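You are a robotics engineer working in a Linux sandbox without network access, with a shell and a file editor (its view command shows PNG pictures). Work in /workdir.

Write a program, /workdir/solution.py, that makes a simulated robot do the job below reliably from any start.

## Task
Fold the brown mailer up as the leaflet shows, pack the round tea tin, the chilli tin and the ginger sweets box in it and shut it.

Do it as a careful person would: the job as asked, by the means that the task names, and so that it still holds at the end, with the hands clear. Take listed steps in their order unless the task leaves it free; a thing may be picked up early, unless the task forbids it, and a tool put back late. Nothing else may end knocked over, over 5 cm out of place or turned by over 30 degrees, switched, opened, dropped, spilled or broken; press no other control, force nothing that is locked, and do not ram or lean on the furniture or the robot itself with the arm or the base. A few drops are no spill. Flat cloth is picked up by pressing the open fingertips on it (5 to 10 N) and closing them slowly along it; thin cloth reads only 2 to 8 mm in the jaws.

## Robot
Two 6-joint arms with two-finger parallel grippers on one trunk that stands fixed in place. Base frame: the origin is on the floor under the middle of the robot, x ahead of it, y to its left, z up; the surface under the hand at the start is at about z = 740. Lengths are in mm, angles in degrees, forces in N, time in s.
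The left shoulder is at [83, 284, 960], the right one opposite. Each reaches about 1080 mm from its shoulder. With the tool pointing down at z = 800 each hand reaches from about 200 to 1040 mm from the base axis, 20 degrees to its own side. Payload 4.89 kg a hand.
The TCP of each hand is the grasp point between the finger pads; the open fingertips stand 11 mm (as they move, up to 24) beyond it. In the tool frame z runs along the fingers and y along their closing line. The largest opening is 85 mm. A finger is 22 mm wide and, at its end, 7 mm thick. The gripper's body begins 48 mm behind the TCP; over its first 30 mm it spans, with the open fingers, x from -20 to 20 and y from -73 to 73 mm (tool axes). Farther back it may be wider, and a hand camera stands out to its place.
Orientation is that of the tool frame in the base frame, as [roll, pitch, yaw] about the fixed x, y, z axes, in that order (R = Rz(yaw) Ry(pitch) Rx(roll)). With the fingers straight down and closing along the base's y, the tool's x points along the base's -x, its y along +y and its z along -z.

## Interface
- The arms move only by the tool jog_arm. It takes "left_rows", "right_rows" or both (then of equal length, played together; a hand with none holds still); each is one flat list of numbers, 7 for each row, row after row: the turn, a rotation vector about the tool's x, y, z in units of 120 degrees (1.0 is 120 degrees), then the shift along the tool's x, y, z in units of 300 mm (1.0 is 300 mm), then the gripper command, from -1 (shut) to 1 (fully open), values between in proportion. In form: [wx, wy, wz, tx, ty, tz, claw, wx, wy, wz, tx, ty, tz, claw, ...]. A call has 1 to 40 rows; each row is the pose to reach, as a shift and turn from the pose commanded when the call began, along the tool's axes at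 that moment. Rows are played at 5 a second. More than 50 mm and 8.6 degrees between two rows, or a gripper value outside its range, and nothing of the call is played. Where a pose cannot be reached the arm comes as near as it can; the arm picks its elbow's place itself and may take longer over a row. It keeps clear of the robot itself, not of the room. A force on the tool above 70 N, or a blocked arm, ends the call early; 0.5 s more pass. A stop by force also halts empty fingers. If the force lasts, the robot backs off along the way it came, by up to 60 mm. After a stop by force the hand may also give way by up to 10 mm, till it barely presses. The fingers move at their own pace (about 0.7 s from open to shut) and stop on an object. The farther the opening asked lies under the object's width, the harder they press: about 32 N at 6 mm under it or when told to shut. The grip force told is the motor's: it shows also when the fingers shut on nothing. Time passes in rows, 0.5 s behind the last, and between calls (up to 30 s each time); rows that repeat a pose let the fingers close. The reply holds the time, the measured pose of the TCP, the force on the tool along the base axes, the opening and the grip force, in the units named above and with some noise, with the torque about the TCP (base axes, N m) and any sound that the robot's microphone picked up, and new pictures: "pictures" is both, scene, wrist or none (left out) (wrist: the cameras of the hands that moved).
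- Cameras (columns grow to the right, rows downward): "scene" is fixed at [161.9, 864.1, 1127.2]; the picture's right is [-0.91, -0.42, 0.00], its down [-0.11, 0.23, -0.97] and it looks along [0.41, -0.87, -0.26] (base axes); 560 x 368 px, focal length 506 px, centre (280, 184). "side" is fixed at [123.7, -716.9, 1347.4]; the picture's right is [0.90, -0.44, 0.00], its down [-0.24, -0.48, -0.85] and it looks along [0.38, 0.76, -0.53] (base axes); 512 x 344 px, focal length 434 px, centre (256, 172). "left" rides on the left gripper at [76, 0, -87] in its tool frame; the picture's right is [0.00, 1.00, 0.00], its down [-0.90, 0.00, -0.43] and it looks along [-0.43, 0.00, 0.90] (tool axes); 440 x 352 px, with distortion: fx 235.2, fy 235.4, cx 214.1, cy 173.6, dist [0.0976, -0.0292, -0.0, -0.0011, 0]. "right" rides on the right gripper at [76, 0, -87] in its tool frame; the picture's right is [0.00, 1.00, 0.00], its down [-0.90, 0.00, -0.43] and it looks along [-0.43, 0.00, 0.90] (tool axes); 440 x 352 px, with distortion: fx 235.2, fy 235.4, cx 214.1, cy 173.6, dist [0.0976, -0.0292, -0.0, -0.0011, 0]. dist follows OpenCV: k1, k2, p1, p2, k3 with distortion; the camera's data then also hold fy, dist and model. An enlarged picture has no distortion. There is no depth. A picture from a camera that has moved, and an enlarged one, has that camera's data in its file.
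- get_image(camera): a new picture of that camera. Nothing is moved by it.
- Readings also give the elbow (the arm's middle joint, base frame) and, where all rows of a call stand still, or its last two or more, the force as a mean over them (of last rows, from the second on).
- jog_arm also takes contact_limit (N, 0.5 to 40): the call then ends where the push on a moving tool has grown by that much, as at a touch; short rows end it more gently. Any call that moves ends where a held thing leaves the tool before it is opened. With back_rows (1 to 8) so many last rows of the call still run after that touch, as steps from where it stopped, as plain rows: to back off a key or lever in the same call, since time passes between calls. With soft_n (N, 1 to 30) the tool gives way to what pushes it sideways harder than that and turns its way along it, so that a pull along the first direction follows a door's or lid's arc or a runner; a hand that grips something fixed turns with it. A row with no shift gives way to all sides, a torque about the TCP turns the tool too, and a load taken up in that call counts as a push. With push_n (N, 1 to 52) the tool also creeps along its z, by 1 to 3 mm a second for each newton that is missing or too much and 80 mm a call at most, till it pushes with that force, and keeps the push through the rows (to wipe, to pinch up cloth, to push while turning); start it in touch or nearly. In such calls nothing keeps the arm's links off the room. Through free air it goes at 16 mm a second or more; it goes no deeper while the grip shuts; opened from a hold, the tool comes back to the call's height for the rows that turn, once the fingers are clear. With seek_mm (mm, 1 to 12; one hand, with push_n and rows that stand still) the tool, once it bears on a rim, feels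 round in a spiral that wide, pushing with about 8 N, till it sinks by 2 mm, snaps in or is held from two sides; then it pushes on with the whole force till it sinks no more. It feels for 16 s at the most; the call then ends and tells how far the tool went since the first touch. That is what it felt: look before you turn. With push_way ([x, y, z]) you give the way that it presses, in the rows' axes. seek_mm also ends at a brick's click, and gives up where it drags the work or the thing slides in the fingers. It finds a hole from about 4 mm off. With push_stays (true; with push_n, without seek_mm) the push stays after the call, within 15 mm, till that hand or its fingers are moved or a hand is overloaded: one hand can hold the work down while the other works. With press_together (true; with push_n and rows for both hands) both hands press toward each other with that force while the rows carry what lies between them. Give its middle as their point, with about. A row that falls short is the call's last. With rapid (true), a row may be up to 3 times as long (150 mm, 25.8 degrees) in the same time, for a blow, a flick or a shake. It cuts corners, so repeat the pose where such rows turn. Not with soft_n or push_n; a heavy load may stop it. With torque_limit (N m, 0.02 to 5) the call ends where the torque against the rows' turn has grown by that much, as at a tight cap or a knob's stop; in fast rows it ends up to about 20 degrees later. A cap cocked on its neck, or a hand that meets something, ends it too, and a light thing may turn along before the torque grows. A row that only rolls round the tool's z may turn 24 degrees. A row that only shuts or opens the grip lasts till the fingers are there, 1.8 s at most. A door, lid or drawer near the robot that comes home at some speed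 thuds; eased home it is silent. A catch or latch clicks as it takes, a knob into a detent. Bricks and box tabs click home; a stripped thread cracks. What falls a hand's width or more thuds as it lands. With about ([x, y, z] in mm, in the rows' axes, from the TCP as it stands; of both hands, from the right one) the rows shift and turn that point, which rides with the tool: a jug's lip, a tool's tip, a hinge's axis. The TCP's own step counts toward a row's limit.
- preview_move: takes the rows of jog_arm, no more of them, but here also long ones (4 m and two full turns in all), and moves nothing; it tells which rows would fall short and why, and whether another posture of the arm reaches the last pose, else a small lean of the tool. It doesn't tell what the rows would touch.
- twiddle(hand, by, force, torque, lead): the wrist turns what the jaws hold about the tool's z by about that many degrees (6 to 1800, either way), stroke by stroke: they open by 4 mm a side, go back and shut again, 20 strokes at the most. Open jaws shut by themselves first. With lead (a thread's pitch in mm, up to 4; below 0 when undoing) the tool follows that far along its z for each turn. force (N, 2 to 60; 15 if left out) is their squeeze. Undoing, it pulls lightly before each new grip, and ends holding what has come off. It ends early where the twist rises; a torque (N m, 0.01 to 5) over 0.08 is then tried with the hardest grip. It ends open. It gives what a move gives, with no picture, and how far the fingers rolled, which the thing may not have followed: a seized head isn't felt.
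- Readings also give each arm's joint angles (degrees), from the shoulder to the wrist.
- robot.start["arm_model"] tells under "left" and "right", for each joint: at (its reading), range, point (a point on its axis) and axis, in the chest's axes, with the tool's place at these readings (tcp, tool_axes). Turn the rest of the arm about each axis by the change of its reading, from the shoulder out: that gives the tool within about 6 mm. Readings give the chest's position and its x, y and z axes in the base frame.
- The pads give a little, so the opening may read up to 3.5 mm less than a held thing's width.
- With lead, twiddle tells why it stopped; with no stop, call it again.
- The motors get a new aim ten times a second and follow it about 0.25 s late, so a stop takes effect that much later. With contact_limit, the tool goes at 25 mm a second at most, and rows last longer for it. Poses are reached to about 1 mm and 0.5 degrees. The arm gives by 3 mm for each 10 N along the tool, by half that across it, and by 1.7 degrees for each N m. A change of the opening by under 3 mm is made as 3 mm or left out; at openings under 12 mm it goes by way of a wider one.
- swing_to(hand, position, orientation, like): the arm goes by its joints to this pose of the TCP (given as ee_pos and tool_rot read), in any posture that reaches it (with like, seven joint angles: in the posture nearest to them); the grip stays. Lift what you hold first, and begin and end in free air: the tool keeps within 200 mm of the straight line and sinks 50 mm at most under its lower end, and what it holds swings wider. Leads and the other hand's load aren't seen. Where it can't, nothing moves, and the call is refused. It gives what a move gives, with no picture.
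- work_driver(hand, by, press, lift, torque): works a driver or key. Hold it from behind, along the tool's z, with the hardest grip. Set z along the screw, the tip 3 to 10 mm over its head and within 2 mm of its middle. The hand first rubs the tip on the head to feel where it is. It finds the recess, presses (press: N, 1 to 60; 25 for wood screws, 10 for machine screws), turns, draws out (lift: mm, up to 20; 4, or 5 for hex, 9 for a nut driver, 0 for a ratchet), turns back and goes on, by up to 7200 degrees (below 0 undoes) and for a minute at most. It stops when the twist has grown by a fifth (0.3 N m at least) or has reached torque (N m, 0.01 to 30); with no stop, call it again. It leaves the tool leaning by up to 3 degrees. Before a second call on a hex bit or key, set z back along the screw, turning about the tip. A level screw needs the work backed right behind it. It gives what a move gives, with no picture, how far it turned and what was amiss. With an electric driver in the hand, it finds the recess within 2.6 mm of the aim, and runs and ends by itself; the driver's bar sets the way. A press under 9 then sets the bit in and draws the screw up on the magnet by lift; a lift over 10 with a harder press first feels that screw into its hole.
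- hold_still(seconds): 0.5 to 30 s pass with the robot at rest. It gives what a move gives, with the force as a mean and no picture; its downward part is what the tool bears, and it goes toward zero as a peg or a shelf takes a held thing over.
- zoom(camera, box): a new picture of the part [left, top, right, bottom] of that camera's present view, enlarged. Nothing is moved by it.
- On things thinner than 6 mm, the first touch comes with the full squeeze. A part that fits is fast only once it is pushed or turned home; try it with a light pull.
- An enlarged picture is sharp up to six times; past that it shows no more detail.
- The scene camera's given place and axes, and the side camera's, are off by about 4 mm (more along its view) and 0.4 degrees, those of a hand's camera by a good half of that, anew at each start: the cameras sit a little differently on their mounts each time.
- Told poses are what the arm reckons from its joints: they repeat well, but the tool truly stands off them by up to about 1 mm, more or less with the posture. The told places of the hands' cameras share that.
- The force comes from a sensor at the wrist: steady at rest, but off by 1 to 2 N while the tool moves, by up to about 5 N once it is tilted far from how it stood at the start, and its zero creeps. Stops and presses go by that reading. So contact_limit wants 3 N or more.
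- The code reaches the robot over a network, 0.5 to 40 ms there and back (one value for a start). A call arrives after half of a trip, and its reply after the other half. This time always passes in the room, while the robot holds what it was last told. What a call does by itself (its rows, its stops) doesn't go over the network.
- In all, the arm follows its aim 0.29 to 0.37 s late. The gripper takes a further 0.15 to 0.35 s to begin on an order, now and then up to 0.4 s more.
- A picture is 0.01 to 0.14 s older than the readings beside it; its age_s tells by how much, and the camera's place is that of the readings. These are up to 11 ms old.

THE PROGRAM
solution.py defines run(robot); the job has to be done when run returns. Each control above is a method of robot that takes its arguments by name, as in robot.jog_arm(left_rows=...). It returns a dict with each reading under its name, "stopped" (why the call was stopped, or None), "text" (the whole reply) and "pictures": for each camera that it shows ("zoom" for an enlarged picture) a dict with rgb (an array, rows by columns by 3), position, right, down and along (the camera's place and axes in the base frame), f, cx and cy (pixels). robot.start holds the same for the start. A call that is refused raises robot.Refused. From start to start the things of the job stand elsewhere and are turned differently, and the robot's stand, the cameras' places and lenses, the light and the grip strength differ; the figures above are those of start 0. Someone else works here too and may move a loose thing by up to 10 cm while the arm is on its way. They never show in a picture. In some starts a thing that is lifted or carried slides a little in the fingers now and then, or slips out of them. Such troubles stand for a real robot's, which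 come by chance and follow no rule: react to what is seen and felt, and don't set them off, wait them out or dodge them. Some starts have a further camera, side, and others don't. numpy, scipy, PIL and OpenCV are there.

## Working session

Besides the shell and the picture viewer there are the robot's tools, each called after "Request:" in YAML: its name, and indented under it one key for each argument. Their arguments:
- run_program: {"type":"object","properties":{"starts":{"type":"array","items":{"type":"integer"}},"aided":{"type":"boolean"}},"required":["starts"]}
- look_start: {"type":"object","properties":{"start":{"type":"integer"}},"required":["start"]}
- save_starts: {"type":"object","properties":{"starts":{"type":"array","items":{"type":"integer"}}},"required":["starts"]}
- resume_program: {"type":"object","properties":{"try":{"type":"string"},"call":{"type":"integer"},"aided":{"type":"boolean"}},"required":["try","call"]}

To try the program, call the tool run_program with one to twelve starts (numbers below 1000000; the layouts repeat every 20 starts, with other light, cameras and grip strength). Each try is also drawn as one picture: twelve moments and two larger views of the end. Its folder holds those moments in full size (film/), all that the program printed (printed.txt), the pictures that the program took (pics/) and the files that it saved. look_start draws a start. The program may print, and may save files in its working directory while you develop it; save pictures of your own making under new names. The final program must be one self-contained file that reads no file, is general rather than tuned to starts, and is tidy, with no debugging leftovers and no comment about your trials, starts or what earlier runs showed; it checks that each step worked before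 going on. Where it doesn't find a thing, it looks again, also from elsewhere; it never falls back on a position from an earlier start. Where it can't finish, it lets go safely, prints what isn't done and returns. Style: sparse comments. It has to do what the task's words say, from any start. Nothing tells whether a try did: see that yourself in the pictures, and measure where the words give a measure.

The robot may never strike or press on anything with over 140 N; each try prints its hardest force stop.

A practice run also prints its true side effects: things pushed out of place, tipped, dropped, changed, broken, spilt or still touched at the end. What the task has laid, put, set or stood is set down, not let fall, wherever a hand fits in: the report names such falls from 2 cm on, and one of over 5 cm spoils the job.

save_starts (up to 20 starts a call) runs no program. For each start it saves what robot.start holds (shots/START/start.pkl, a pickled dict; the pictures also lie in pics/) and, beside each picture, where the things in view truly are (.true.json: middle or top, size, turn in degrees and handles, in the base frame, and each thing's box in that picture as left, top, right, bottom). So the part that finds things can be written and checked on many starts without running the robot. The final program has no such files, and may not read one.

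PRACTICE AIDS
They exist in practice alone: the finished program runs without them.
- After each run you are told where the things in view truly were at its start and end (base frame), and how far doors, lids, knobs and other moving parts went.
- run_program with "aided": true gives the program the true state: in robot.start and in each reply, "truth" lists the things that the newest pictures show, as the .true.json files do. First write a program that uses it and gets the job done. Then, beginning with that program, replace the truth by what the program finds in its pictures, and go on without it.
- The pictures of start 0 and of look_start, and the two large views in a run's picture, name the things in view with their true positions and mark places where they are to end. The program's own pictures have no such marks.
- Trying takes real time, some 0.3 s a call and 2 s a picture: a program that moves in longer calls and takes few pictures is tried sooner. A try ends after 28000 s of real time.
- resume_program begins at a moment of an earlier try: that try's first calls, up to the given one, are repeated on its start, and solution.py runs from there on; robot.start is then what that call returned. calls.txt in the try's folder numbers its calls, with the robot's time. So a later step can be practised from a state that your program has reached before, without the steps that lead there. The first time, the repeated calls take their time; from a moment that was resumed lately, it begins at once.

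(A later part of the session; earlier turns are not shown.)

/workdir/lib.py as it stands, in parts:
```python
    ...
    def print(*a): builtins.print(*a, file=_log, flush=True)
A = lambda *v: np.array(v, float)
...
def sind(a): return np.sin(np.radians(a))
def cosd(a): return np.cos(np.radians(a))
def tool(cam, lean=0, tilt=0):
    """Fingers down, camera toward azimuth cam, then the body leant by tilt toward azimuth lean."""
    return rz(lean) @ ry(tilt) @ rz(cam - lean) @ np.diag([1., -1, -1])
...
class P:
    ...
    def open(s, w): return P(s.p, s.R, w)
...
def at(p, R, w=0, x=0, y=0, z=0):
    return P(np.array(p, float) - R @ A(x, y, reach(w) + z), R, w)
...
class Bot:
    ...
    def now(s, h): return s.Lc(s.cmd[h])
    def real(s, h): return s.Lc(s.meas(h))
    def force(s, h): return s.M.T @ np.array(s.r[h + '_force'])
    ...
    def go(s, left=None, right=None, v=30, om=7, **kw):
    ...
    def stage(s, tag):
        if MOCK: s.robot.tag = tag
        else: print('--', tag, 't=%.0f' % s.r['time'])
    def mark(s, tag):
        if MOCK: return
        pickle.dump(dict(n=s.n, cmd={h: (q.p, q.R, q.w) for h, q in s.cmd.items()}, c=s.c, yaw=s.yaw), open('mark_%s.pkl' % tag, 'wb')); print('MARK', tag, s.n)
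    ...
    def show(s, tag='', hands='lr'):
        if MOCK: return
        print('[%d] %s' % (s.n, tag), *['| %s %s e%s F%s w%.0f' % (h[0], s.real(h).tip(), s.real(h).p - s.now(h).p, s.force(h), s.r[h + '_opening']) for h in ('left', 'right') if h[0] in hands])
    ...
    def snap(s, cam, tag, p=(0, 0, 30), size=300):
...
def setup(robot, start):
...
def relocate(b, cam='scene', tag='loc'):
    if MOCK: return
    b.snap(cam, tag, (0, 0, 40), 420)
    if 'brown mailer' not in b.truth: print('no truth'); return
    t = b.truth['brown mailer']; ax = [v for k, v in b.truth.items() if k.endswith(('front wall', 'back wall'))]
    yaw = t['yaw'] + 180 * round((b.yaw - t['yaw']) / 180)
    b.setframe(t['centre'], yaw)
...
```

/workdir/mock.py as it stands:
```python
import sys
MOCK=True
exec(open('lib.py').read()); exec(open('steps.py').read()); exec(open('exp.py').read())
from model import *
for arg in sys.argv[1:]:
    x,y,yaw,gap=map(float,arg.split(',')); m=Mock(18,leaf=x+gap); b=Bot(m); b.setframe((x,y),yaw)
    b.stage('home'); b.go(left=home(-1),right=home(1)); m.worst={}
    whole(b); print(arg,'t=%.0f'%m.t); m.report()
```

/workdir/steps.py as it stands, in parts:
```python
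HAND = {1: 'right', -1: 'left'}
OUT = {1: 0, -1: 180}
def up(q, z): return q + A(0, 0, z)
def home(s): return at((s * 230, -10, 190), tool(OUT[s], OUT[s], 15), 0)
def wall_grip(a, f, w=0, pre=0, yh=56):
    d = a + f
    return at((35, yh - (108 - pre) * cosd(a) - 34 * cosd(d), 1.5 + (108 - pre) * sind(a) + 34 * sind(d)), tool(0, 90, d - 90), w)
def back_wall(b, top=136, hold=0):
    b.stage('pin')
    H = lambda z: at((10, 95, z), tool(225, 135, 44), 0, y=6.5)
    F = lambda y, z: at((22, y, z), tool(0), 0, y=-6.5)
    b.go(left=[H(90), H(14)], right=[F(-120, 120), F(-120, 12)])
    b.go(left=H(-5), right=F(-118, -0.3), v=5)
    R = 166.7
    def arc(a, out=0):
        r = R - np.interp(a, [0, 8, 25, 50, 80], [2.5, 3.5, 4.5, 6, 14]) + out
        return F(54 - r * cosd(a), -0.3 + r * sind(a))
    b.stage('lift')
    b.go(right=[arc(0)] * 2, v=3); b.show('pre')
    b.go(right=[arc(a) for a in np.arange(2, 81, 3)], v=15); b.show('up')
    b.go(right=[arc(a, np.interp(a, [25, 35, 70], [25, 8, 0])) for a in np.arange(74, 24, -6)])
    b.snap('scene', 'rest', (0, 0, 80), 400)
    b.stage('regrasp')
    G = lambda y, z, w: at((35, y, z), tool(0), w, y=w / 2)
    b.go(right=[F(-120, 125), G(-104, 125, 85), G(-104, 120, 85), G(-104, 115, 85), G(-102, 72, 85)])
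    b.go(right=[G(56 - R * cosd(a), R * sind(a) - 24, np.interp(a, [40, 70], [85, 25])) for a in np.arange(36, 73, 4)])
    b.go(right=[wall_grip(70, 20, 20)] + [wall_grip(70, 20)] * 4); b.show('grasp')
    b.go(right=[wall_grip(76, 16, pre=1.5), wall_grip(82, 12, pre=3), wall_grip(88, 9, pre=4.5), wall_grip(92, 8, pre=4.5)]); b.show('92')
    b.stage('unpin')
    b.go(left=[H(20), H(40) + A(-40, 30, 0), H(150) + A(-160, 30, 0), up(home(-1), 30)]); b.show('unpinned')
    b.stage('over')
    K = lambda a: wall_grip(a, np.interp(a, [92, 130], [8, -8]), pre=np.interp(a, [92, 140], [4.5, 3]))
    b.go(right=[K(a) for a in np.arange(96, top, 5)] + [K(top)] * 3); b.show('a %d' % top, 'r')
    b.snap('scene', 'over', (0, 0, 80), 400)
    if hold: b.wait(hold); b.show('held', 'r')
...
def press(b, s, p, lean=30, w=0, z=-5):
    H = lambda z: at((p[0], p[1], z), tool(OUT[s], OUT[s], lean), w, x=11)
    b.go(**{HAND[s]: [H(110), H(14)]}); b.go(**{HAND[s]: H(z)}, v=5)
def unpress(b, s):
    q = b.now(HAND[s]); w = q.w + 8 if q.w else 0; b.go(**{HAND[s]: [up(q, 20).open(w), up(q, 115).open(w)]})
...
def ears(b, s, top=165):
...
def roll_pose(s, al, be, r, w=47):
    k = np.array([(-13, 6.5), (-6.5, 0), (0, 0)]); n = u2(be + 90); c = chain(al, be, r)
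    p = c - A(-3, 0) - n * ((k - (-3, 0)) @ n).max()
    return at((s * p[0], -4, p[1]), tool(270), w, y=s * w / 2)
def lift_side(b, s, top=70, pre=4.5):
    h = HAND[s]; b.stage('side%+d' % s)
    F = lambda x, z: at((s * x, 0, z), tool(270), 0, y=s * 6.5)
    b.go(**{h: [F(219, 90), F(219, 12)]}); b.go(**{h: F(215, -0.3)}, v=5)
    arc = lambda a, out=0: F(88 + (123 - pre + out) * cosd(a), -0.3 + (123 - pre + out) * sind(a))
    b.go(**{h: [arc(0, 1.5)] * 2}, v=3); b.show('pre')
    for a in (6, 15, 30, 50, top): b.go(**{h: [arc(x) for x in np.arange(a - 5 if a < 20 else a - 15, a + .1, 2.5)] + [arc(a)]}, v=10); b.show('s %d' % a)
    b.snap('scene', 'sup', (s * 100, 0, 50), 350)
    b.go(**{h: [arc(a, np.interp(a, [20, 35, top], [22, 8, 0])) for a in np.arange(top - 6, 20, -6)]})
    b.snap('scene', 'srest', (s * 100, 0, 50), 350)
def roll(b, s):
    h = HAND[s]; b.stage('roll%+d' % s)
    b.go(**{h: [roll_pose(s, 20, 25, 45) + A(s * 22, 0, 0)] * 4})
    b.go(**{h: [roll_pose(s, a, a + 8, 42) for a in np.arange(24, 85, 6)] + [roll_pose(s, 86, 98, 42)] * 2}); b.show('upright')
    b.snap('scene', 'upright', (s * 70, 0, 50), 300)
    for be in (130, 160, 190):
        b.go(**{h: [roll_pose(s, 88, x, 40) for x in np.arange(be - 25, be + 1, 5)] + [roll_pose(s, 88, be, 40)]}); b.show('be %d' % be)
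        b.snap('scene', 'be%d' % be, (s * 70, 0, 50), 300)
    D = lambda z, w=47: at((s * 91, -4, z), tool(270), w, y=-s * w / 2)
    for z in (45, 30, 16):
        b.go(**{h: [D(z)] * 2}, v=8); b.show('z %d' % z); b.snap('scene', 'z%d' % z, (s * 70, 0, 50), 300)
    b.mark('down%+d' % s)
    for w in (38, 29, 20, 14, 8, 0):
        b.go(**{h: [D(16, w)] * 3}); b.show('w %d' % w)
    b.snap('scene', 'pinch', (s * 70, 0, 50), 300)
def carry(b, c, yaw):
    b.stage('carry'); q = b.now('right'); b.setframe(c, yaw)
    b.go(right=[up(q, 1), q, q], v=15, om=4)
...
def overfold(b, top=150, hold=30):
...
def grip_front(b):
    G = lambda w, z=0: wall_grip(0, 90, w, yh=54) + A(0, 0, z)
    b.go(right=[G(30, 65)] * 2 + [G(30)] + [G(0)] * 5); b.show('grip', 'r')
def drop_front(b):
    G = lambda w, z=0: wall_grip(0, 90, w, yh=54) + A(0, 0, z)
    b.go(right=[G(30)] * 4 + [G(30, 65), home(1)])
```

```bash
cd /workdir && ./L | cut -c1-220 && ./M 4 0.75
```

```text
/workdir/runs/024_start18
-- pin t=4
-- lift t=8
[4] pre | l [13.3 92.4 6.4] e[-0.0 0.7 6.8] F[-2.6 -5.1 15.7] w0 | r [21.5 -117.1 1.4] e[-0.4 -0.4 1.7] F[-0.3 -2.2 5.6] w0
[5] up | l [13.5 92.5 6.4] e[0.1 0.8 6.8] F[-2.6 -5.2 16.3] w0 | r [21.7 20.9 150.4] e[-0.2 -0.1 0.3] F[-0.4 -0.2 0.5] w0
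   <7 rest> box [0.0 0.0 2.0] yaw -0 tilt 0
-- regrasp t=19
[10] grasp | l [13.5 92.6 6.4] e[0.1 0.9 6.8] F[-2.2 -4.5 15.7] w0 | r [35.3 19.2 137.2] e[0.3 0.1 0.2] F[-0.3 -0.2 -0.2] w0
[11] 92 | l [13.5 92.7 6.4] e[0.1 1.0 6.8] F[-2.3 -4.4 15.5] w0 | r [34.9 65.1 138.7] e[-0.1 -0.4 0.3] F[-0.2 0.2 0.9] w0
-- unpin t=28
[12] unpinned | l [-229.7 -9.8 219.9] e[0.2 0.2 -0.1] F[-0.7 -0.2 -0.4] w0 | r [35.6 65.5 138.6] e[0.6 0.0 0.2] F[-0.6 -0.1 1.0] w0
-- over t=32
[13] a 136 | r [35.4 152.5 101.1] e[0.4 0.1 -0.0] F[-0.3 2.2 2.4] w0
   <14 over> box [0.0 0.0 2.0] yaw -0 tilt 0
[15] back | r [35.4 22.9 143.1] e[0.4 0.3 -0.4] F[0.2 -0.6 -0.6] w0
-- lay t=37
[16] flat | r [35.4 -51.5 35.6] e[0.5 0.6 0.1] F[0.5 -0.0 1.0] w0
[17] flat | r [35.4 -53.7 35.7] e[0.4 0.4 0.2] F[-0.4 0.2 0.5] w0
   <18 flat> box [0.0 0.0 2.0] yaw -0 tilt 0
MARK back 18
-- backpush t=42
   <23 behind> box [0.0 0.0 2.0] yaw -0 tilt 0, Ltop 1
[24] top | l [-129.7 0.9 7.1] e[0.4 0.9 7.1] F[-1.7 -1.7 18.8] w62 | r [29.8 12.7 30.0] e[-0.2 -0.0 0.1] F[-0.1 0.5 0.9] w0
[25] held | l [-129.7 1.0 7.1] e[0.4 1.0 7.1] F[-1.6 -1.3 18.7] w62 | r [29.9 12.7 30.0] e[-0.1 -0.0 0.1] F[-0.4 0.6 0.6] w0
   <26 bover> box [0.0 0.0 2.0] yaw -0 tilt 0, Ltop 1
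-- frontpush t=92
[28] top | l [-129.6 1.0 7.1] e[0.5 1.0 7.1] F[-1.5 -1.6 18.7] w62 | r [30.1 -12.4 30.5] e[0.2 0.5 0.3] F[0.8 -0.4 -0.4] w0
[29] held | l [-129.6 1.0 7.1] e[0.5 1.0 7.1] F[-1.3 -1.2 18.8] w62 | r [30.0 -12.4 30.5] e[0.1 0.5 0.3] F[0.6 -1.1 -0.2] w0
   <30 fover> box [0.0 0.0 2.0] yaw -0 tilt 0, Ltop 1
   <33 walls> box [0.0 0.0 2.0] yaw -0 tilt 0, Ltop 1
MARK walls 33
[34] grip | r [35.3 -53.5 35.8] e[0.3 0.6 0.3] F[-0.1 -0.2 0.0] w0
-- carry t=138
MARK carried 36
   <37 loc> box [47.0 10.0 2.0] yaw 2 tilt 0, Ltop 1
-- hold t=144
-- ear-1+1 t=151
[42] ear | l [-56.1 34.1 13.4] e[0.3 0.0 -0.1] F[-1.5 0.1 0.5] w0 | r [130.3 0.9 6.7] e[0.1 1.0 6.7] F[-1.6 -1.8 24.6] w62
   <43 ear> box [0.0 0.0 2.0] yaw 0 tilt 0, Ltop 1, Rtop 1
   <45 earrel> box [0.0 0.0 2.0] yaw 0 tilt 0, Ltop 1, Rtop 1
-- ear-1-1 t=163
[47] ear | l [-56.4 -32.4 9.4] e[0.4 0.7 -0.5] F[-0.3 -0.1 -0.1] w0 | r [130.4 1.1 6.7] e[0.3 1.1 6.7] F[-0.9 -2.0 24.8] w62
   <48 ear> box [0.0 0.0 2.0] yaw 0 tilt 0, Ltop 1, Rtop 1
   <50 earrel> box [0.0 0.0 2.0] yaw 0 tilt 0, Ltop 1, Rtop 1
MARK lears 52
   <53 loc> box [0.0 0.0 2.0] yaw 0 tilt 0, Ltop 1, Rtop 1
-- hold t=178
-- ear+1+1 t=183
[57] ear | l [-38.7 -7.5 6.7] e[1.0 1.5 7.5] F[-3.1 -3.2 17.4] w0 | r [56.3 34.3 13.7] e[-0.3 0.3 0.3] F[0.7 -1.1 -0.2] w0
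   <58 ear> box [1.0 1.0 1.0] yaw 0 tilt 0, Ltop 1, Rtop 1
   <60 earrel> box [1.0 1.0 1.0] yaw 0 tilt 0, Ltop 1, Rtop 1
-- ear+1-1 t=196
[62] ear | l [-38.6 -7.4 6.7] e[1.1 1.6 7.5] F[-2.7 -2.8 17.3] w0 | r [56.6 -32.2 9.7] e[-0.2 0.8 -0.2] F[0.5 0.1 0.9] w0
   <63 ear> box [1.0 1.0 1.0] yaw 0 tilt 0, Ltop 1, Rtop 1
   <65 earrel> box [1.0 1.0 1.0] yaw 0 tilt 0, Ltop 1, Rtop 1
MARK rears 65
```

View /workdir/v/m.png

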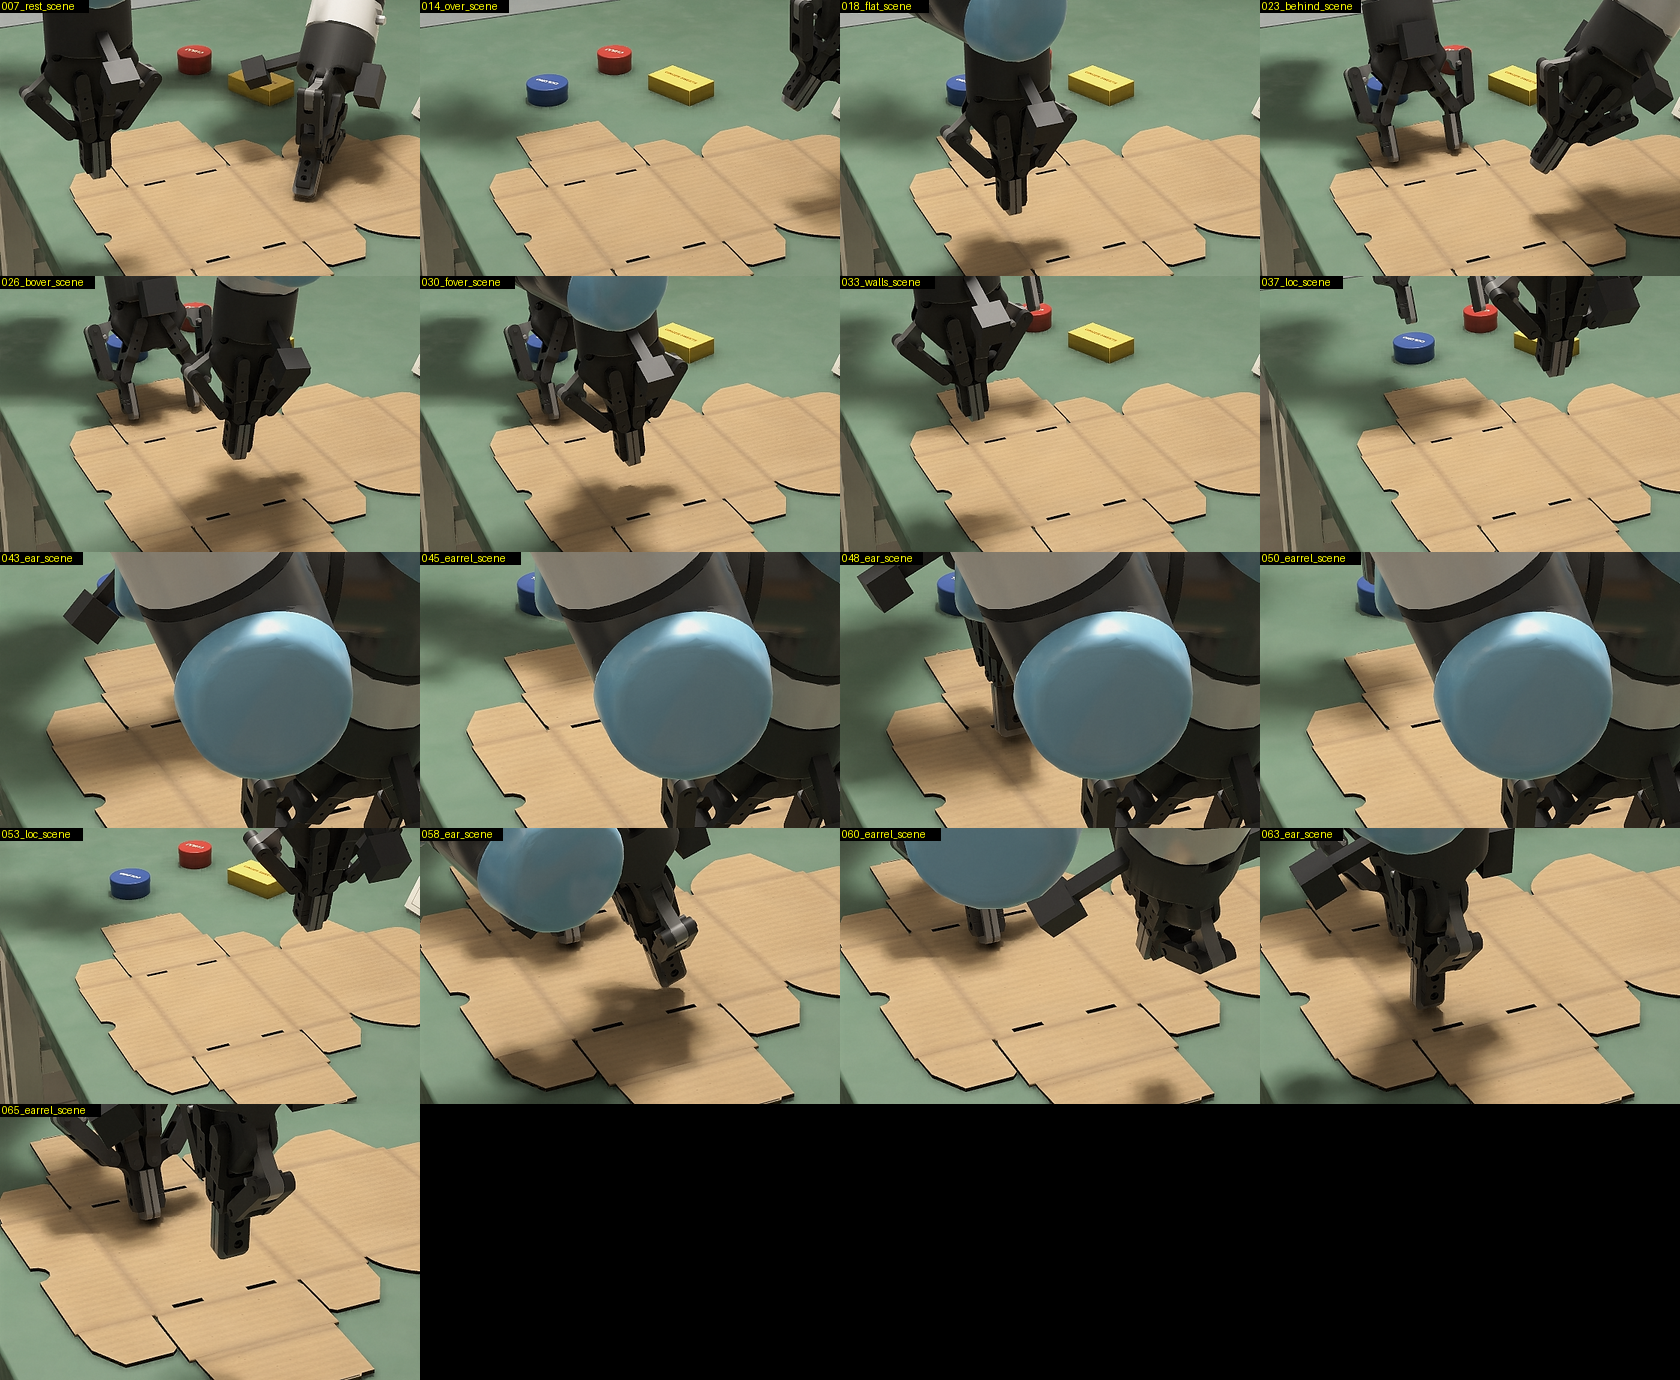

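```bash
cd /workdir && cat > exp.py <<'E'
def run(robot):
    b = setup(robot, 18)
    b.go(left=home(-1), right=home(1))
    H = lambda z: at((10, 95, z), tool(225, 135, 44), 0, y=6.5)
    b.go(left=[H(90), H(14)]); b.go(left=H(-7), v=5)
    for name, R, kw in (('back', tool(0), dict(y=-6.5)), ('side', tool(270), dict(x=-11)), ('sidelean', tool(270, 90, 4), dict(x=-11))):
        F = lambda y, z: at((22, y, z), R, 0, **kw)
        b.go(right=[F(-122, 60), F(-122, 10)])
        o = []
        for z in (3, 2, 1, 0, -1, -2, -3):
            b.go(right=[F(-122, z)] * 3, v=5); o.append('%.1f/%.1f' % (b.real('right').tip(**kw)[2], b.force('right')[2]))
        print(name, 'down', *o)
        for z in (1, 0, -1.5):
            b.go(right=[F(-122, 5), F(-117, z)], v=5); o = []
            for y in np.arange(-114, -105, 1.):
                b.go(right=[F(y, z)] * 3, v=5); p = b.real('right').tip(**kw); f = b.force('right')
                o.append('(%.1f %.1f: %.1f %.1f)' % (p[1], p[2], f[1], f[2]))
            print(name, z, *o); b.go(right=F(-118, z))
        b.snap('scene', name, (22, -115, 12), 70)
E
```

```text
(no output)
```

Request:
run_program:
  starts: [18]
  aided: true

```text
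start 18: the program ran to its end; ended at 165 s after 129 calls; force stops 1, the hardest at 70 N; side effects: parcel back is still touched; picture: runs/025_start18/film.png
truly, at the start (base frame, mm): brown mailer middle [460.0, -147.0, 741.0], turned -88.0 degrees; round tea tin middle [468.0, 153.0, 751.0], turned 128.0 degrees; brown mailer inside top [464.0, -147.0, 743.0], turned -88.0 degrees; chilli tin middle [572.0, 208.0, 752.0], turned 128.0 degrees; ginger sweets box middle [619.0, 106.0, 750.0], turned -68.0 degrees; brown mailer right back ear middle [546.0, -253.0, 741.0], turned to 0.0 degrees (shut 90.0, open 0.0); brown mailer right lid wing middle [629.0, -240.0, 741.0], turned to 0.0 degrees (shut 90.0, open 0.0); brown mailer right outer wall middle [464.0, -265.0, 741.0], turned to -0.0 degrees (shut 90.0, open 0.0); brown mailer right wall top middle [465.0, -298.0, 741.0], turned to 0.0 degrees (shut 90.0, open 0.0); brown mailer right inner wall middle [467.0, -330.0, 741.0], turned to 0.0 degrees (shut 90.0, open 0.0); brown mailer back wall middle [543.0, -144.0, 741.0], turned to -0.0 degrees (shut 90.0, open 0.0); brown mailer lid middle [625.0, -141.0, 741.0], turned to -0.0 degrees (shut 90.0, open 0.0); brown mailer right front ear middle [382.0, -259.0, 741.0], turned to -0.0 degrees (shut 90.0, open 0.0); brown mailer tuck flap middle [703.0, -138.0, 741.0], turned to -0.0 degrees (shut 90.0, open 0.0); brown mailer front wall middle [377.0, -150.0, 741.0], turned to 0.0 degrees (shut 90.0, open 0.0); mailer leaflet middle [864.0, -226.0, 873.0], turned -85.0 degrees
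truly, at the end (base frame, mm): brown mailer middle [467.0, -147.0, 741.0], turned -88.0 degrees; round tea tin middle [468.0, 153.0, 751.0], turned 128.0 degrees; brown mailer inside top [471.0, -147.0, 743.0], turned -88.0 degrees; chilli tin middle [572.0, 208.0, 752.0], turned 128.0 degrees; ginger sweets box middle [619.0, 106.0, 750.0], turned -68.0 degrees; brown mailer back wall middle [551.0, -144.0, 741.0], turned to -0.0 degrees (shut 90.0, open 0.0); brown mailer front wall middle [384.0, -151.0, 742.0], turned to -0.0 degrees (shut 90.0, open 0.0); brown mailer lid middle [633.0, -141.0, 741.0], turned to 0.0 degrees (shut 90.0, open 0.0); brown mailer right front ear middle [389.0, -259.0, 742.0], turned to 0.0 degrees (shut 90.0, open 0.0); brown mailer right back ear middle [553.0, -253.0, 742.0], turned to 0.1 degrees (shut 90.0, open 0.0); brown mailer left back ear middle [545.0, -36.0, 742.0], turned to 0.1 degrees (shut 90.0, open 0.0); brown mailer right lid wing middle [637.0, -240.0, 742.0], turned to 0.2 degrees (shut 90.0, open 0.0); brown mailer left lid wing middle [629.0, -43.0, 742.0], turned to 0.2 degrees (shut 90.0, open 0.0); brown mailer left front ear middle [381.0, -42.0, 742.0], turned to 0.0 degrees (shut 90.0, open 0.0); brown mailer tuck flap middle [711.0, -138.0, 741.0], turned to -0.0 degrees (shut 90.0, open 0.0); brown mailer right outer wall middle [472.0, -265.0, 742.0], turned to 0.0 degrees (shut 90.0, open 0.0)
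truly, parts that move: brown mailer right back ear turns from 90 (shut) to 0 (open) degrees: 0 at the start, 0 to 0.1 on the way, 0.1 at the end; brown mailer right lid wing turns from 90 (shut) to 0 (open) degrees: 0 at the start, 0 to 0.2 on the way, 0.2 at the end; brown mailer right outer wall turns from 90 (shut) to 0 (open) degrees: -0 at the start, -0 to -0 on the way, 0 at the end; brown mailer right wall top turns from 90 (shut) to 0 (open) degrees: 0 at the start, 0 to 0 on the way, -0 at the end; brown mailer right inner wall turns from 90 (shut) to 0 (open) degrees: 0 at the start, 0 to 0 on the way, 0 at the end; brown mailer back wall turns from 90 (shut) to 0 (open) degrees: -0 at the start, -0 to -0 on the way, -0 at the end; brown mailer lid turns from 90 (shut) to 0 (open) degrees: -0 at the start, -0 to 0.1 on the way, 0 at the end; brown mailer right front ear turns from 90 (shut) to 0 (open) degrees: -0 at the start, -0 to -0 on the way, 0 at the end
```

```bash
cd /workdir && ./L | cut -c1-260 && ./M 3 0.8
```

```text
/workdir/runs/025_start18
back down 3.3/0.4 2.2/0.8 1.3/0.8 -0.0/0.6 -0.2/2.5 -0.2/6.5 -0.3/9.8
back 1 (-113.2 0.7: -0.6 0.1) (-112.7 1.0: -0.6 0.2) (-111.1 1.9: 0.3 2.6) (-111.0 1.9: -1.7 3.2) (-110.4 2.0: -3.6 5.3) (-109.2 2.5: -2.7 3.7) (-108.8 2.3: -3.1 5.6) (-107.4 2.5: -4.1 6.3) (-106.9 2.5: -3.4 6.0)
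back 0 (-113.5 0.3: -0.1 -0.2) (-111.9 0.2: -0.5 0.1) (-111.7 0.3: -1.9 -0.5) (-111.6 0.2: -5.0 0.0) (-111.4 0.1: -5.0 0.9) (-110.7 0.1: -6.1 0.8) (-109.7 0.1: -7.7 1.4) (-109.5 0.1: -8.5 1.5) (-108.9 0.0: -10.1 1.9)
  [35] ['stopped in row 3 (right hand): the force on the tool passed its limit at 70 N (the readings are from after the stop); the commanded pose is now the measured one']
back -1.5 (-114.0 -0.1: -0.6 1.1) (-113.2 -0.2: -2.9 6.7) (-112.9 -0.2: -4.1 7.4) (-111.2 -0.1: -3.3 7.2) (-111.1 -0.1: -4.2 7.2) (-109.8 -0.0: -2.8 6.7) (-109.0 -0.2: -5.4 7.7) (-108.3 -0.2: -5.5 7.4) (-107.6 -0.3: -5.9 7.4)
   <45 back> box [0.2 5.0 2.0] yaw -0 tilt 0
side down 3.2/0.2 2.0/0.4 1.3/0.6 0.2/0.4 -0.1/3.5 -0.1/6.4 -0.2/9.6
side 1 (-114.2 0.9: -0.8 -0.1) (-113.0 1.0: -0.3 0.2) (-113.0 1.1: -0.6 -0.1) (-111.6 1.0: -0.5 0.1) (-110.6 1.1: -0.1 -0.2) (-109.8 0.9: -0.1 0.3) (-108.4 1.0: -0.4 0.3) (-107.8 0.9: -1.2 0.5) (-106.6 0.6: -1.8 0.3)
side 0 (-114.9 0.2: -0.5 -0.3) (-113.4 0.2: -0.8 0.3) (-112.7 0.2: -0.9 0.0) (-111.4 0.1: -0.1 0.1) (-110.7 0.1: -0.4 -0.3) (-109.5 0.2: -0.4 0.0) (-108.3 0.2: -0.2 0.3) (-107.4 0.2: -0.1 0.0) (-106.4 0.2: -0.6 -0.2)
side -1.5 (-114.2 -0.0: -1.4 4.3) (-114.0 -0.0: -3.3 4.6) (-112.6 -0.2: -1.3 3.9) (-111.9 0.1: -2.4 3.8) (-111.3 -0.2: -2.5 3.8) (-110.0 -0.1: -1.2 3.6) (-108.9 -0.0: -2.6 4.3) (-107.8 -0.1: -1.6 3.2) (-107.3 -0.1: -2.1 3.8)
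   <87 side> box [0.2 6.0 2.0] yaw -0 tilt 0
sidelean down 3.0/0.6 2.0/0.2 1.0/0.3 0.1/0.1 -0.0/3.3 -0.1/6.5 -0.1/9.9
sidelean 1 (-114.3 0.6: -0.4 0.0) (-113.3 0.6: -0.6 0.3) (-112.0 0.7: -0.5 -0.1) (-111.0 0.6: -0.5 0.4) (-109.7 0.4: -0.4 0.5) (-109.7 0.4: -0.3 0.2) (-108.9 0.5: -0.5 0.1) (-107.7 0.5: 0.0 0.0) (-106.7 0.7: 0.1 0.4)
sidelean 0 (-114.3 0.1: 0.1 0.8) (-113.1 -0.0: -0.5 0.6) (-113.1 -0.0: -0.5 0.6) (-111.6 0.1: -0.4 0.5) (-110.6 -0.1: -0.7 0.7) (-109.2 -0.2: 0.0 0.2) (-108.2 -0.0: -0.4 0.2) (-107.3 -0.0: -0.4 0.0) (-106.2 -0.2: -0.5 0.2)
sidelean -1.5 (-113.7 0.2: -0.1 3.9) (-113.7 0.2: -0.7 3.9) (-112.9 -0.1: -2.4 4.8) (-111.4 -0.0: -1.4 3.5) (-111.0 -0.1: -2.7 4.6) (-109.1 -0.1: -0.3 3.2) (-108.7 -0.2: -2.3 4.0) (-107.4 -0.1: -2.2 4.1) (-106.9 -0.2: -2.3 4.2)
   <129 sidelean> box [0.3 7.0 1.0] yaw -0 tilt 0
```

View /workdir/v/m.png

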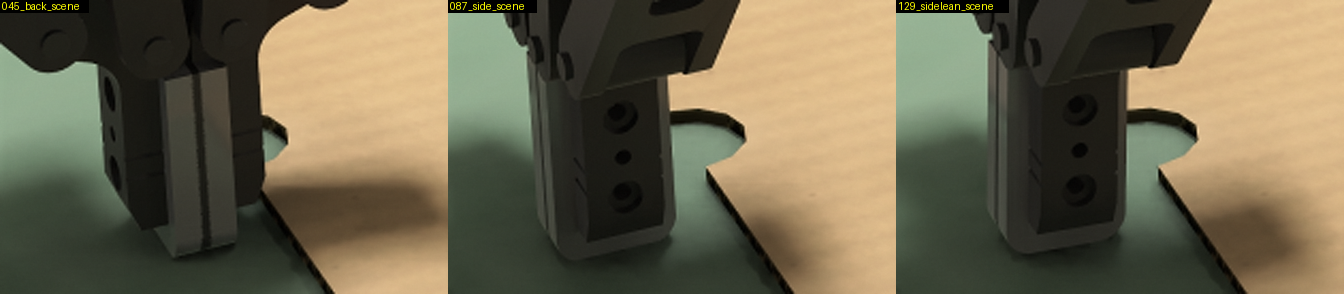

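```bash
cd /workdir && cat >> steps.py <<'E'
def feel(b, h, q, way, step=1.5, tries=8, k=3.0):
    """Step from q along way until something resists; returns how far off it lay and leaves the hand there."""
    b.go(**{h: [q] * 3}, v=8); f0 = b.force(h)
    if MOCK: return 3.
    for i in range(1, tries + 1):
        b.go(**{h: [q + way * step * i] * 3}); f = (f0 - b.force(h)) @ way
        if f > 2.5:
            d = (b.real(h).p - q.p) @ way; print('   feel: cmd %.1f f %.1f -> %.1f, real %.1f' % (step * i, f, step * i - f / k, d))
            return step * i - f / k
E
cat > exp.py <<'E'
def run(robot):
    b = setup(robot, 18)
    b.go(left=home(-1), right=home(1))
    H = lambda z: at((10, 95, z), tool(225, 135, 44), 0, y=6.5)
    b.go(left=[H(90), H(14)]); b.go(left=H(-9), v=5)
    for name, R, w, kw in (('side', tool(270), 0, dict(x=-11)), ('pad', tool(0, 270, 4), 85, dict(y=42.5))):
        F = lambda y, z: at((25, y, z), R, w, **kw)
        b.go(right=[F(-119, 60), F(-119, 10)])
        z0 = 2.5 - feel(b, 'right', F(-119, 2.5), A(0, 0, -1), k=3.3); b.go(right=F(-119, 2))
        for z in (1.8, 1.1, 0.3):
            y0 = -116 + feel(b, 'right', F(-116, z0 + z), A(0, 1, 0), k=2.5)
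            arc = lambda a, pre: F(y0 + 166.7 - (166.7 - pre) * cosd(a), z0 + z + (166.7 - pre) * sind(a))
            b.go(right=[arc(a, 2.5 + a / 8) for a in np.arange(0, 9, 1)] + [arc(8, 3.5)] * 2); b.show('%s %.1f' % (name, z), 'r'); b.snap('scene', name, (0, -30, 10), 300)
            b.go(right=[arc(a, 2.5) for a in (6, 4, 2, 1)] + [F(-117, 4)])
        b.go(right=F(-119, 60))
    b.go(left=[H(20), H(100), home(-1)], right=home(1)); relocate(b)
    press(b, -1, (-50, -9), 22, z=-7)
    for name, R, w, kw in (('side', tool(0), 0, dict(x=-11)), ('pad', tool(270, 0, 4), 85, dict(y=-42.5))):
        F = lambda x, z: at((x, 0, z), R, w, **kw)
        b.go(right=[F(218, 60), F(218, 10)])
        z0 = 2.5 - feel(b, 'right', F(218, 2.5), A(0, 0, -1), k=3.3); b.go(right=F(218, 2))
        for z, pre in ((1.1, 2.5), (0.3, 1.5), (0.3, 2.5), (0.3, 4)):
            x0 = 214 - feel(b, 'right', F(214, z0 + z), A(-1, 0, 0), k=2.5)
            arc = lambda a, pre: F(x0 - 123 + (123 - pre) * cosd(a), z0 + z + (123 - pre) * sind(a))
            b.go(right=[arc(a, np.interp(a, [0, 4], [1.5, pre])) for a in np.arange(0, 11, 1)] + [arc(10, pre)] * 2); b.show('%s %.1f %.1f' % (name, z, pre), 'r'); b.snap('scene', name, (130, 0, 10), 250)
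            b.go(right=[arc(a, 1.5) for a in (8, 6, 4, 2, 1)] + [F(217, 4)])
        b.go(right=F(218, 60))
E
```

```text
(no output)
```

Request:
run_program:
  starts: [18]
  aided: true

```text
start 18: the program ran to its end; ended at 206 s after 141 calls; force stops 0; side effects: parcel is still touched; picture: runs/026_start18/film.png
truly, at the start (base frame, mm): brown mailer middle [460.0, -147.0, 741.0], turned -88.0 degrees; round tea tin middle [468.0, 153.0, 751.0], turned 128.0 degrees; brown mailer inside top [464.0, -147.0, 743.0], turned -88.0 degrees; chilli tin middle [572.0, 208.0, 752.0], turned 128.0 degrees; ginger sweets box middle [619.0, 106.0, 750.0], turned -68.0 degrees; brown mailer right back ear middle [546.0, -253.0, 741.0], turned to 0.0 degrees (shut 90.0, open 0.0); brown mailer right lid wing middle [629.0, -240.0, 741.0], turned to 0.0 degrees (shut 90.0, open 0.0); brown mailer right outer wall middle [464.0, -265.0, 741.0], turned to -0.0 degrees (shut 90.0, open 0.0); brown mailer right wall top middle [465.0, -298.0, 741.0], turned to 0.0 degrees (shut 90.0, open 0.0); brown mailer right inner wall middle [467.0, -330.0, 741.0], turned to 0.0 degrees (shut 90.0, open 0.0); brown mailer back wall middle [543.0, -144.0, 741.0], turned to -0.0 degrees (shut 90.0, open 0.0); brown mailer lid middle [625.0, -141.0, 741.0], turned to -0.0 degrees (shut 90.0, open 0.0); brown mailer right front ear middle [382.0, -259.0, 741.0], turned to -0.0 degrees (shut 90.0, open 0.0); brown mailer tuck flap middle [703.0, -138.0, 741.0], turned to -0.0 degrees (shut 90.0, open 0.0); brown mailer front wall middle [377.0, -150.0, 741.0], turned to 0.0 degrees (shut 90.0, open 0.0); mailer leaflet middle [864.0, -226.0, 873.0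], turned -85.0 degrees
truly, at the end (base frame, mm): brown mailer middle [462.0, -147.0, 741.0], turned -87.0 degrees; round tea tin middle [468.0, 153.0, 751.0], turned 128.0 degrees; brown mailer inside top [466.0, -147.0, 743.0], turned -87.0 degrees; chilli tin middle [572.0, 208.0, 752.0], turned 128.0 degrees; ginger sweets box middle [619.0, 106.0, 750.0], turned -68.0 degrees; brown mailer right inner wall middle [470.0, -330.0, 744.0], turned to 1.3 degrees (shut 90.0, open 0.0); brown mailer left outer wall middle [457.0, -29.0, 742.0], turned to 0.2 degrees (shut 90.0, open 0.0); brown mailer right wall top middle [469.0, -298.0, 742.0], turned to 1.2 degrees (shut 90.0, open 0.0); brown mailer right outer wall middle [467.0, -265.0, 742.0], turned to 0.8 degrees (shut 90.0, open 0.0); brown mailer front wall middle [379.0, -151.0, 742.0], turned to 1.1 degrees (shut 90.0, open 0.0); brown mailer left front ear middle [375.0, -42.0, 742.0], turned to -0.0 degrees (shut 90.0, open 0.0); brown mailer left wall top middle [455.0, 4.0, 742.0], turned to -0.0 degrees (shut 90.0, open 0.0); brown mailer back wall middle [546.0, -143.0, 741.0], turned to 0.0 degrees (shut 90.0, open 0.0); brown mailer left back ear middle [539.0, -35.0, 742.0], turned to 0.2 degrees (shut 90.0, open 0.0); brown mailer right front ear middle [385.0, -259.0, 742.0], turned to -0.0 degrees (shut 90.0, open 0.0); brown mailer right back ear middle [549.0, -252.0, 742.0], turned to 0.2 degrees (shut 90.0, open 0.0)
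truly, parts that move: brown mailer right back ear turns from 90 (shut) to 0 (open) degrees: 0 at the start, 0 to 0.2 on the way, 0.2 at the end; brown mailer right lid wing turns from 90 (shut) to 0 (open) degrees: 0 at the start, 0 to 0.3 on the way, 0.3 at the end; brown mailer right outer wall turns from 90 (shut) to 0 (open) degrees: -0 at the start, -0 to 7.3 on the way, 0.8 at the end; brown mailer right wall top turns from 90 (shut) to 0 (open) degrees: 0 at the start, 0 to 10 on the way, 1.2 at the end; brown mailer right inner wall turns from 90 (shut) to 0 (open) degrees: 0 at the start, 0 to 9.8 on the way, 1.3 at the end; brown mailer back wall turns from 90 (shut) to 0 (open) degrees: -0 at the start, -0.1 to 7.5 on the way, 0 at the end; brown mailer lid turns from 90 (shut) to 0 (open) degrees: -0 at the start, -0 to 0.2 on the way, 0.1 at the end; brown mailer right front ear turns from 90 (shut) to 0 (open) degrees: -0 at the start, -0 to -0 on the way, -0 at the end
```

```bash
cd /workdir && ./L | cut -c1-200
```

```text
/workdir/runs/026_start18
   feel: cmd 4.5 f 5.4 -> 2.9, real 2.7
   feel: cmd 4.5 f 3.9 -> 2.9, real 3.6
[14] side 1.8 | r [25.1 -121.5 23.7] e[0.1 -2.4 -0.5] F[-0.4 -4.8 -0.2] w0
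   <15 side> box [0.0 1.0 8.0] yaw -0 tilt 7, back 7, front 2
   feel: cmd 6.0 f 5.3 -> 3.9, real 4.2
[22] side 1.1 | r [25.2 -120.9 23.3] e[0.2 -2.7 -0.2] F[1.2 -8.1 0.2] w0
   <23 side> box [1.0 1.0 9.0] yaw -0 tilt 8, back 8, front 3
   feel: cmd 6.0 f 5.7 -> 3.7, real 4.7
[30] side 0.3 | r [25.1 -120.8 21.7] e[0.2 -2.4 -1.0] F[-0.9 -6.7 -0.2] w0
   <31 side> box [1.1 2.0 8.0] yaw -0 tilt 7, back 7, front 2
   feel: cmd 4.5 f 4.5 -> 3.1, real 2.6
   feel: cmd 7.5 f 4.7 -> 5.6, real 5.3
[46] pad 1.8 | r [25.2 -66.3 26.4] e[0.2 -3.3 -0.6] F[0.2 -8.9 -0.2] w86
   <47 pad> box [1.1 2.0 8.0] yaw -0 tilt 7, back 7, front 3
   feel: cmd 7.5 f 5.3 -> 5.4, real 5.8
[55] pad 1.1 | r [25.0 -66.1 25.4] e[0.0 -2.9 -0.9] F[1.8 -7.2 -0.7] w86
   <56 pad> box [1.1 2.0 8.0] yaw -0 tilt 7, back 7, front 3
   feel: cmd 7.5 f 5.2 -> 5.4, real 5.8
[64] pad 0.3 | r [25.1 -66.2 24.9] e[0.1 -3.0 -0.6] F[0.9 -7.7 -0.4] w86
   <65 pad> box [1.1 2.0 8.0] yaw -0 tilt 7, back 7, front 2
   <69 loc> box [0.0 1.0 2.0] yaw -0 tilt 0
   feel: cmd 4.5 f 3.7 -> 3.4, real 2.5
   feel: cmd 4.5 f 5.2 -> 2.4, real 2.9
[82] side 1.1 2.5 | r [219.8 -0.2 21.6] e[1.5 -0.2 0.4] F[4.0 -1.3 -0.5] w0
   <83 side> box [0.0 0.0 1.0] yaw 0 tilt 0, front 1, Rinner 5, Router 5, Rtop 6
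   feel: cmd 4.5 f 3.5 -> 3.1, real 2.9
[89] side 0.3 1.5 | r [219.7 -0.2 21.0] e[1.1 -0.2 0.4] F[4.0 -0.7 -0.1] w0
   <90 side> box [0.0 0.0 1.0] yaw 0 tilt 0, front 1, Rinner 5, Router 6, Rtop 6
   feel: cmd 4.5 f 3.7 -> 3.0, real 3.0
[96] side 0.3 2.5 | r [219.2 -0.4 21.0] e[1.5 -0.4 0.6] F[5.4 0.1 0.6] w0
   <97 side> box [0.0 0.0 1.0] yaw 0 tilt 0, front 1, Rinner 7, Router 4, Rtop 7
   feel: cmd 4.5 f 4.1 -> 2.9, real 3.1
[103] side 0.3 4.0 | r [218.2 -0.1 21.0] e[1.8 -0.1 0.9] F[6.4 -0.0 0.8] w0
   <104 side> box [0.0 0.0 1.0] yaw 0 tilt 0, front 1, Rinner 10, Router 2, Rtop 10
   feel: cmd 4.5 f 4.4 -> 3.2, real 2.7
   feel: cmd 4.5 f 3.3 -> 3.2, real 3.5
[117] pad 1.1 2.5 | r [165.3 -0.4 25.2] e[1.1 -0.4 0.8] F[4.5 -1.1 0.6] w85
   <118 pad> box [0.0 1.0 1.0] yaw 0 tilt 0, front 1, Rinner 6, Router 6, Rtop 6
   feel: cmd 4.5 f 3.9 -> 2.9, real 3.8
[124] pad 0.3 1.5 | r [165.9 -0.2 23.5] e[0.5 -0.2 -0.3] F[1.7 -1.1 0.4] w85
   <125 pad> box [0.0 1.0 1.0] yaw 0 tilt 0, front 1, Rinner 4, Router 7, Rtop 5
   feel: cmd 4.5 f 3.6 -> 3.0, real 3.7
[131] pad 0.3 2.5 | r [165.6 -0.1 23.7] e[1.3 -0.1 0.1] F[3.5 -0.5 0.1] w85
   <132 pad> box [0.0 1.0 1.0] yaw 1 tilt 0, front 1, Rinner 5, Router 6, Rtop 6
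   feel: cmd 4.5 f 3.0 -> 3.3, real 3.6
[138] pad 0.3 4.0 | r [164.6 0.1 24.0] e[2.0 0.0 0.7] F[5.7 -0.7 0.7] w85
   <139 pad> box [0.0 1.0 1.0] yaw 1 tilt 0, front 1, Rinner 8, Router 4, Rtop 8
```

```bash
cd /workdir && python3 - <<'E'
s=open('steps.py').read()
i=s.index("    b.stage('pin')"); j=s.index("    b.go(right=[wall_grip(70, 20, 20)]")
s=s[:i]+'''    b.stage('pin')
    H = lambda z: at((15, 95, z), tool(225, 135, 44), 0, y=6.5)
    F = lambda y, z, w=50: at((35, y, z), tool(0, 270, 6), w, y=w / 2)
    b.go(left=[H(90), H(14)], right=[F(-120, 120), F(-120, 12)])
    b.go(left=H(-8), right=F(-120, 2), v=5)
    z0 = 2.6 - feel(b, 'right', F(-120, 2), A(0, 0, -1), k=3.3)
    y0 = -118 + feel(b, 'right', F(-118, z0), A(0, 1, 0), k=2.5) + 166.7
    def arc(a, out=0):
        r = 166.7 - np.interp(a, [0, 8, 25, 50, 80], [2, 3, 4, 6, 13]) + out
        return F(y0 - r * cosd(a), z0 + r * sind(a))
    b.stage('lift')
    b.go(right=[arc(a) for a in np.arange(0, 76, 3)], v=15); b.show('up')
    b.go(right=[arc(a, np.interp(a, [25, 35, 70], [25, 8, 0])) for a in np.arange(69, 20, -6)])
    b.snap('scene', 'rest', (0, 0, 80), 400)
    b.stage('regrasp')
    b.go(right=[F(y0 - 166.7 * cosd(a), 166.7 * sind(a) - np.interp(a, [26, 45], [10, 24]), np.interp(a, [45, 70], [50, 25])) for a in np.arange(26, 73, 4)])
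'''+s[j:]
s=s.replace("def feel(b, h, q, way, step=1.5,","def feel(b, h, q, way, step=2.,")
i=s.index("def lift_side"); j=s.index("def roll(b")
s=s[:i]+'''def lift_side(b, s, top=72):
    h = HAND[s]; b.stage('side%+d' % s)
    F = lambda x, z: at((s * x, 0, z), tool(270, OUT[s], 6), 47, y=-s * 23.5)
    b.go(**{h: [F(219, 90), F(219, 10)]})
    z0 = 2.6 - feel(b, h, F(219, 2), A(0, 0, -1), k=3.3)
    x0 = 217 - feel(b, h, F(217, z0), A(-s, 0, 0), k=2.5) - 123
    def arc(a, out=0):
        r = 123 - np.interp(a, [0, 4, 40], [1.5, 2.8, 4.5]) + out
        return F(x0 + r * cosd(a), z0 + r * sind(a))
    for lo, hi in ((0, 20), (20, 45), (45, top)): b.go(**{h: [arc(x) for x in np.arange(lo, hi + .1, 2.5)] + [arc(hi)] * 2}, v=10); b.show('s %d' % hi); b.snap('scene', 'sup', (s * 100, 0, 50), 350)
    b.go(**{h: [arc(a, np.interp(a, [20, 35, top], [22, 8, 0])) for a in np.arange(top - 6, 20, -6)]})
    b.snap('scene', 'srest', (s * 100, 0, 50), 350)
'''+s[j:]
s=s.replace("    b.go(**{h: [roll_pose(s, 20, 25, 45) + A(s * 22, 0, 0)] * 4})","    q = roll_pose(s, 20, 25, 45) + A(s * 22, 0, 0)\n    b.go(**{h: [up(b.now(h), 50), up(q, 60), q]})")
open('steps.py','w').write(s)
E
cat > exp.py <<'E'
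def whole(b):
    b.go(left=home(-1), right=home(1))
    back_wall(b); b.mark('back'); overfold(b); b.mark('walls')
    grip_front(b); carry(b, (450, -100), -90); drop_front(b); b.mark('carried')
    relocate(b)
    b.stage('hold'); press(b, 1, (140, 0), 25, 60); b.go(left=home(-1)); ears(b, -1); unpress(b, 1); b.go(right=home(1), left=home(-1)); b.mark('lears')
    relocate(b)
    b.stage('hold'); press(b, -1, (-50, -9), 22, z=-7); ears(b, 1); b.mark('rears')
    if MOCK: lift_side(b, 1); b.mark('rlift'); roll(b, 1)
def run(robot):
    b = setup(robot, 18); whole(b)
E
python3 mock.py 460,-147,-88,325 340,-60,-90,290
```

```text
460,-147,-88,325 t=227
   unpin      pair 35 hand/hand
   ear+1+1    pair 41 hand/hand
   ear+1-1    pair 41 hand/hand
   roll+1     pair 31 hand/hand
340,-60,-90,290 t=228
   unpin      pair 35 hand/hand
   ear+1+1    pair 41 hand/hand
   ear+1-1    pair 41 hand/hand
   roll+1     pair 31 hand/hand
```

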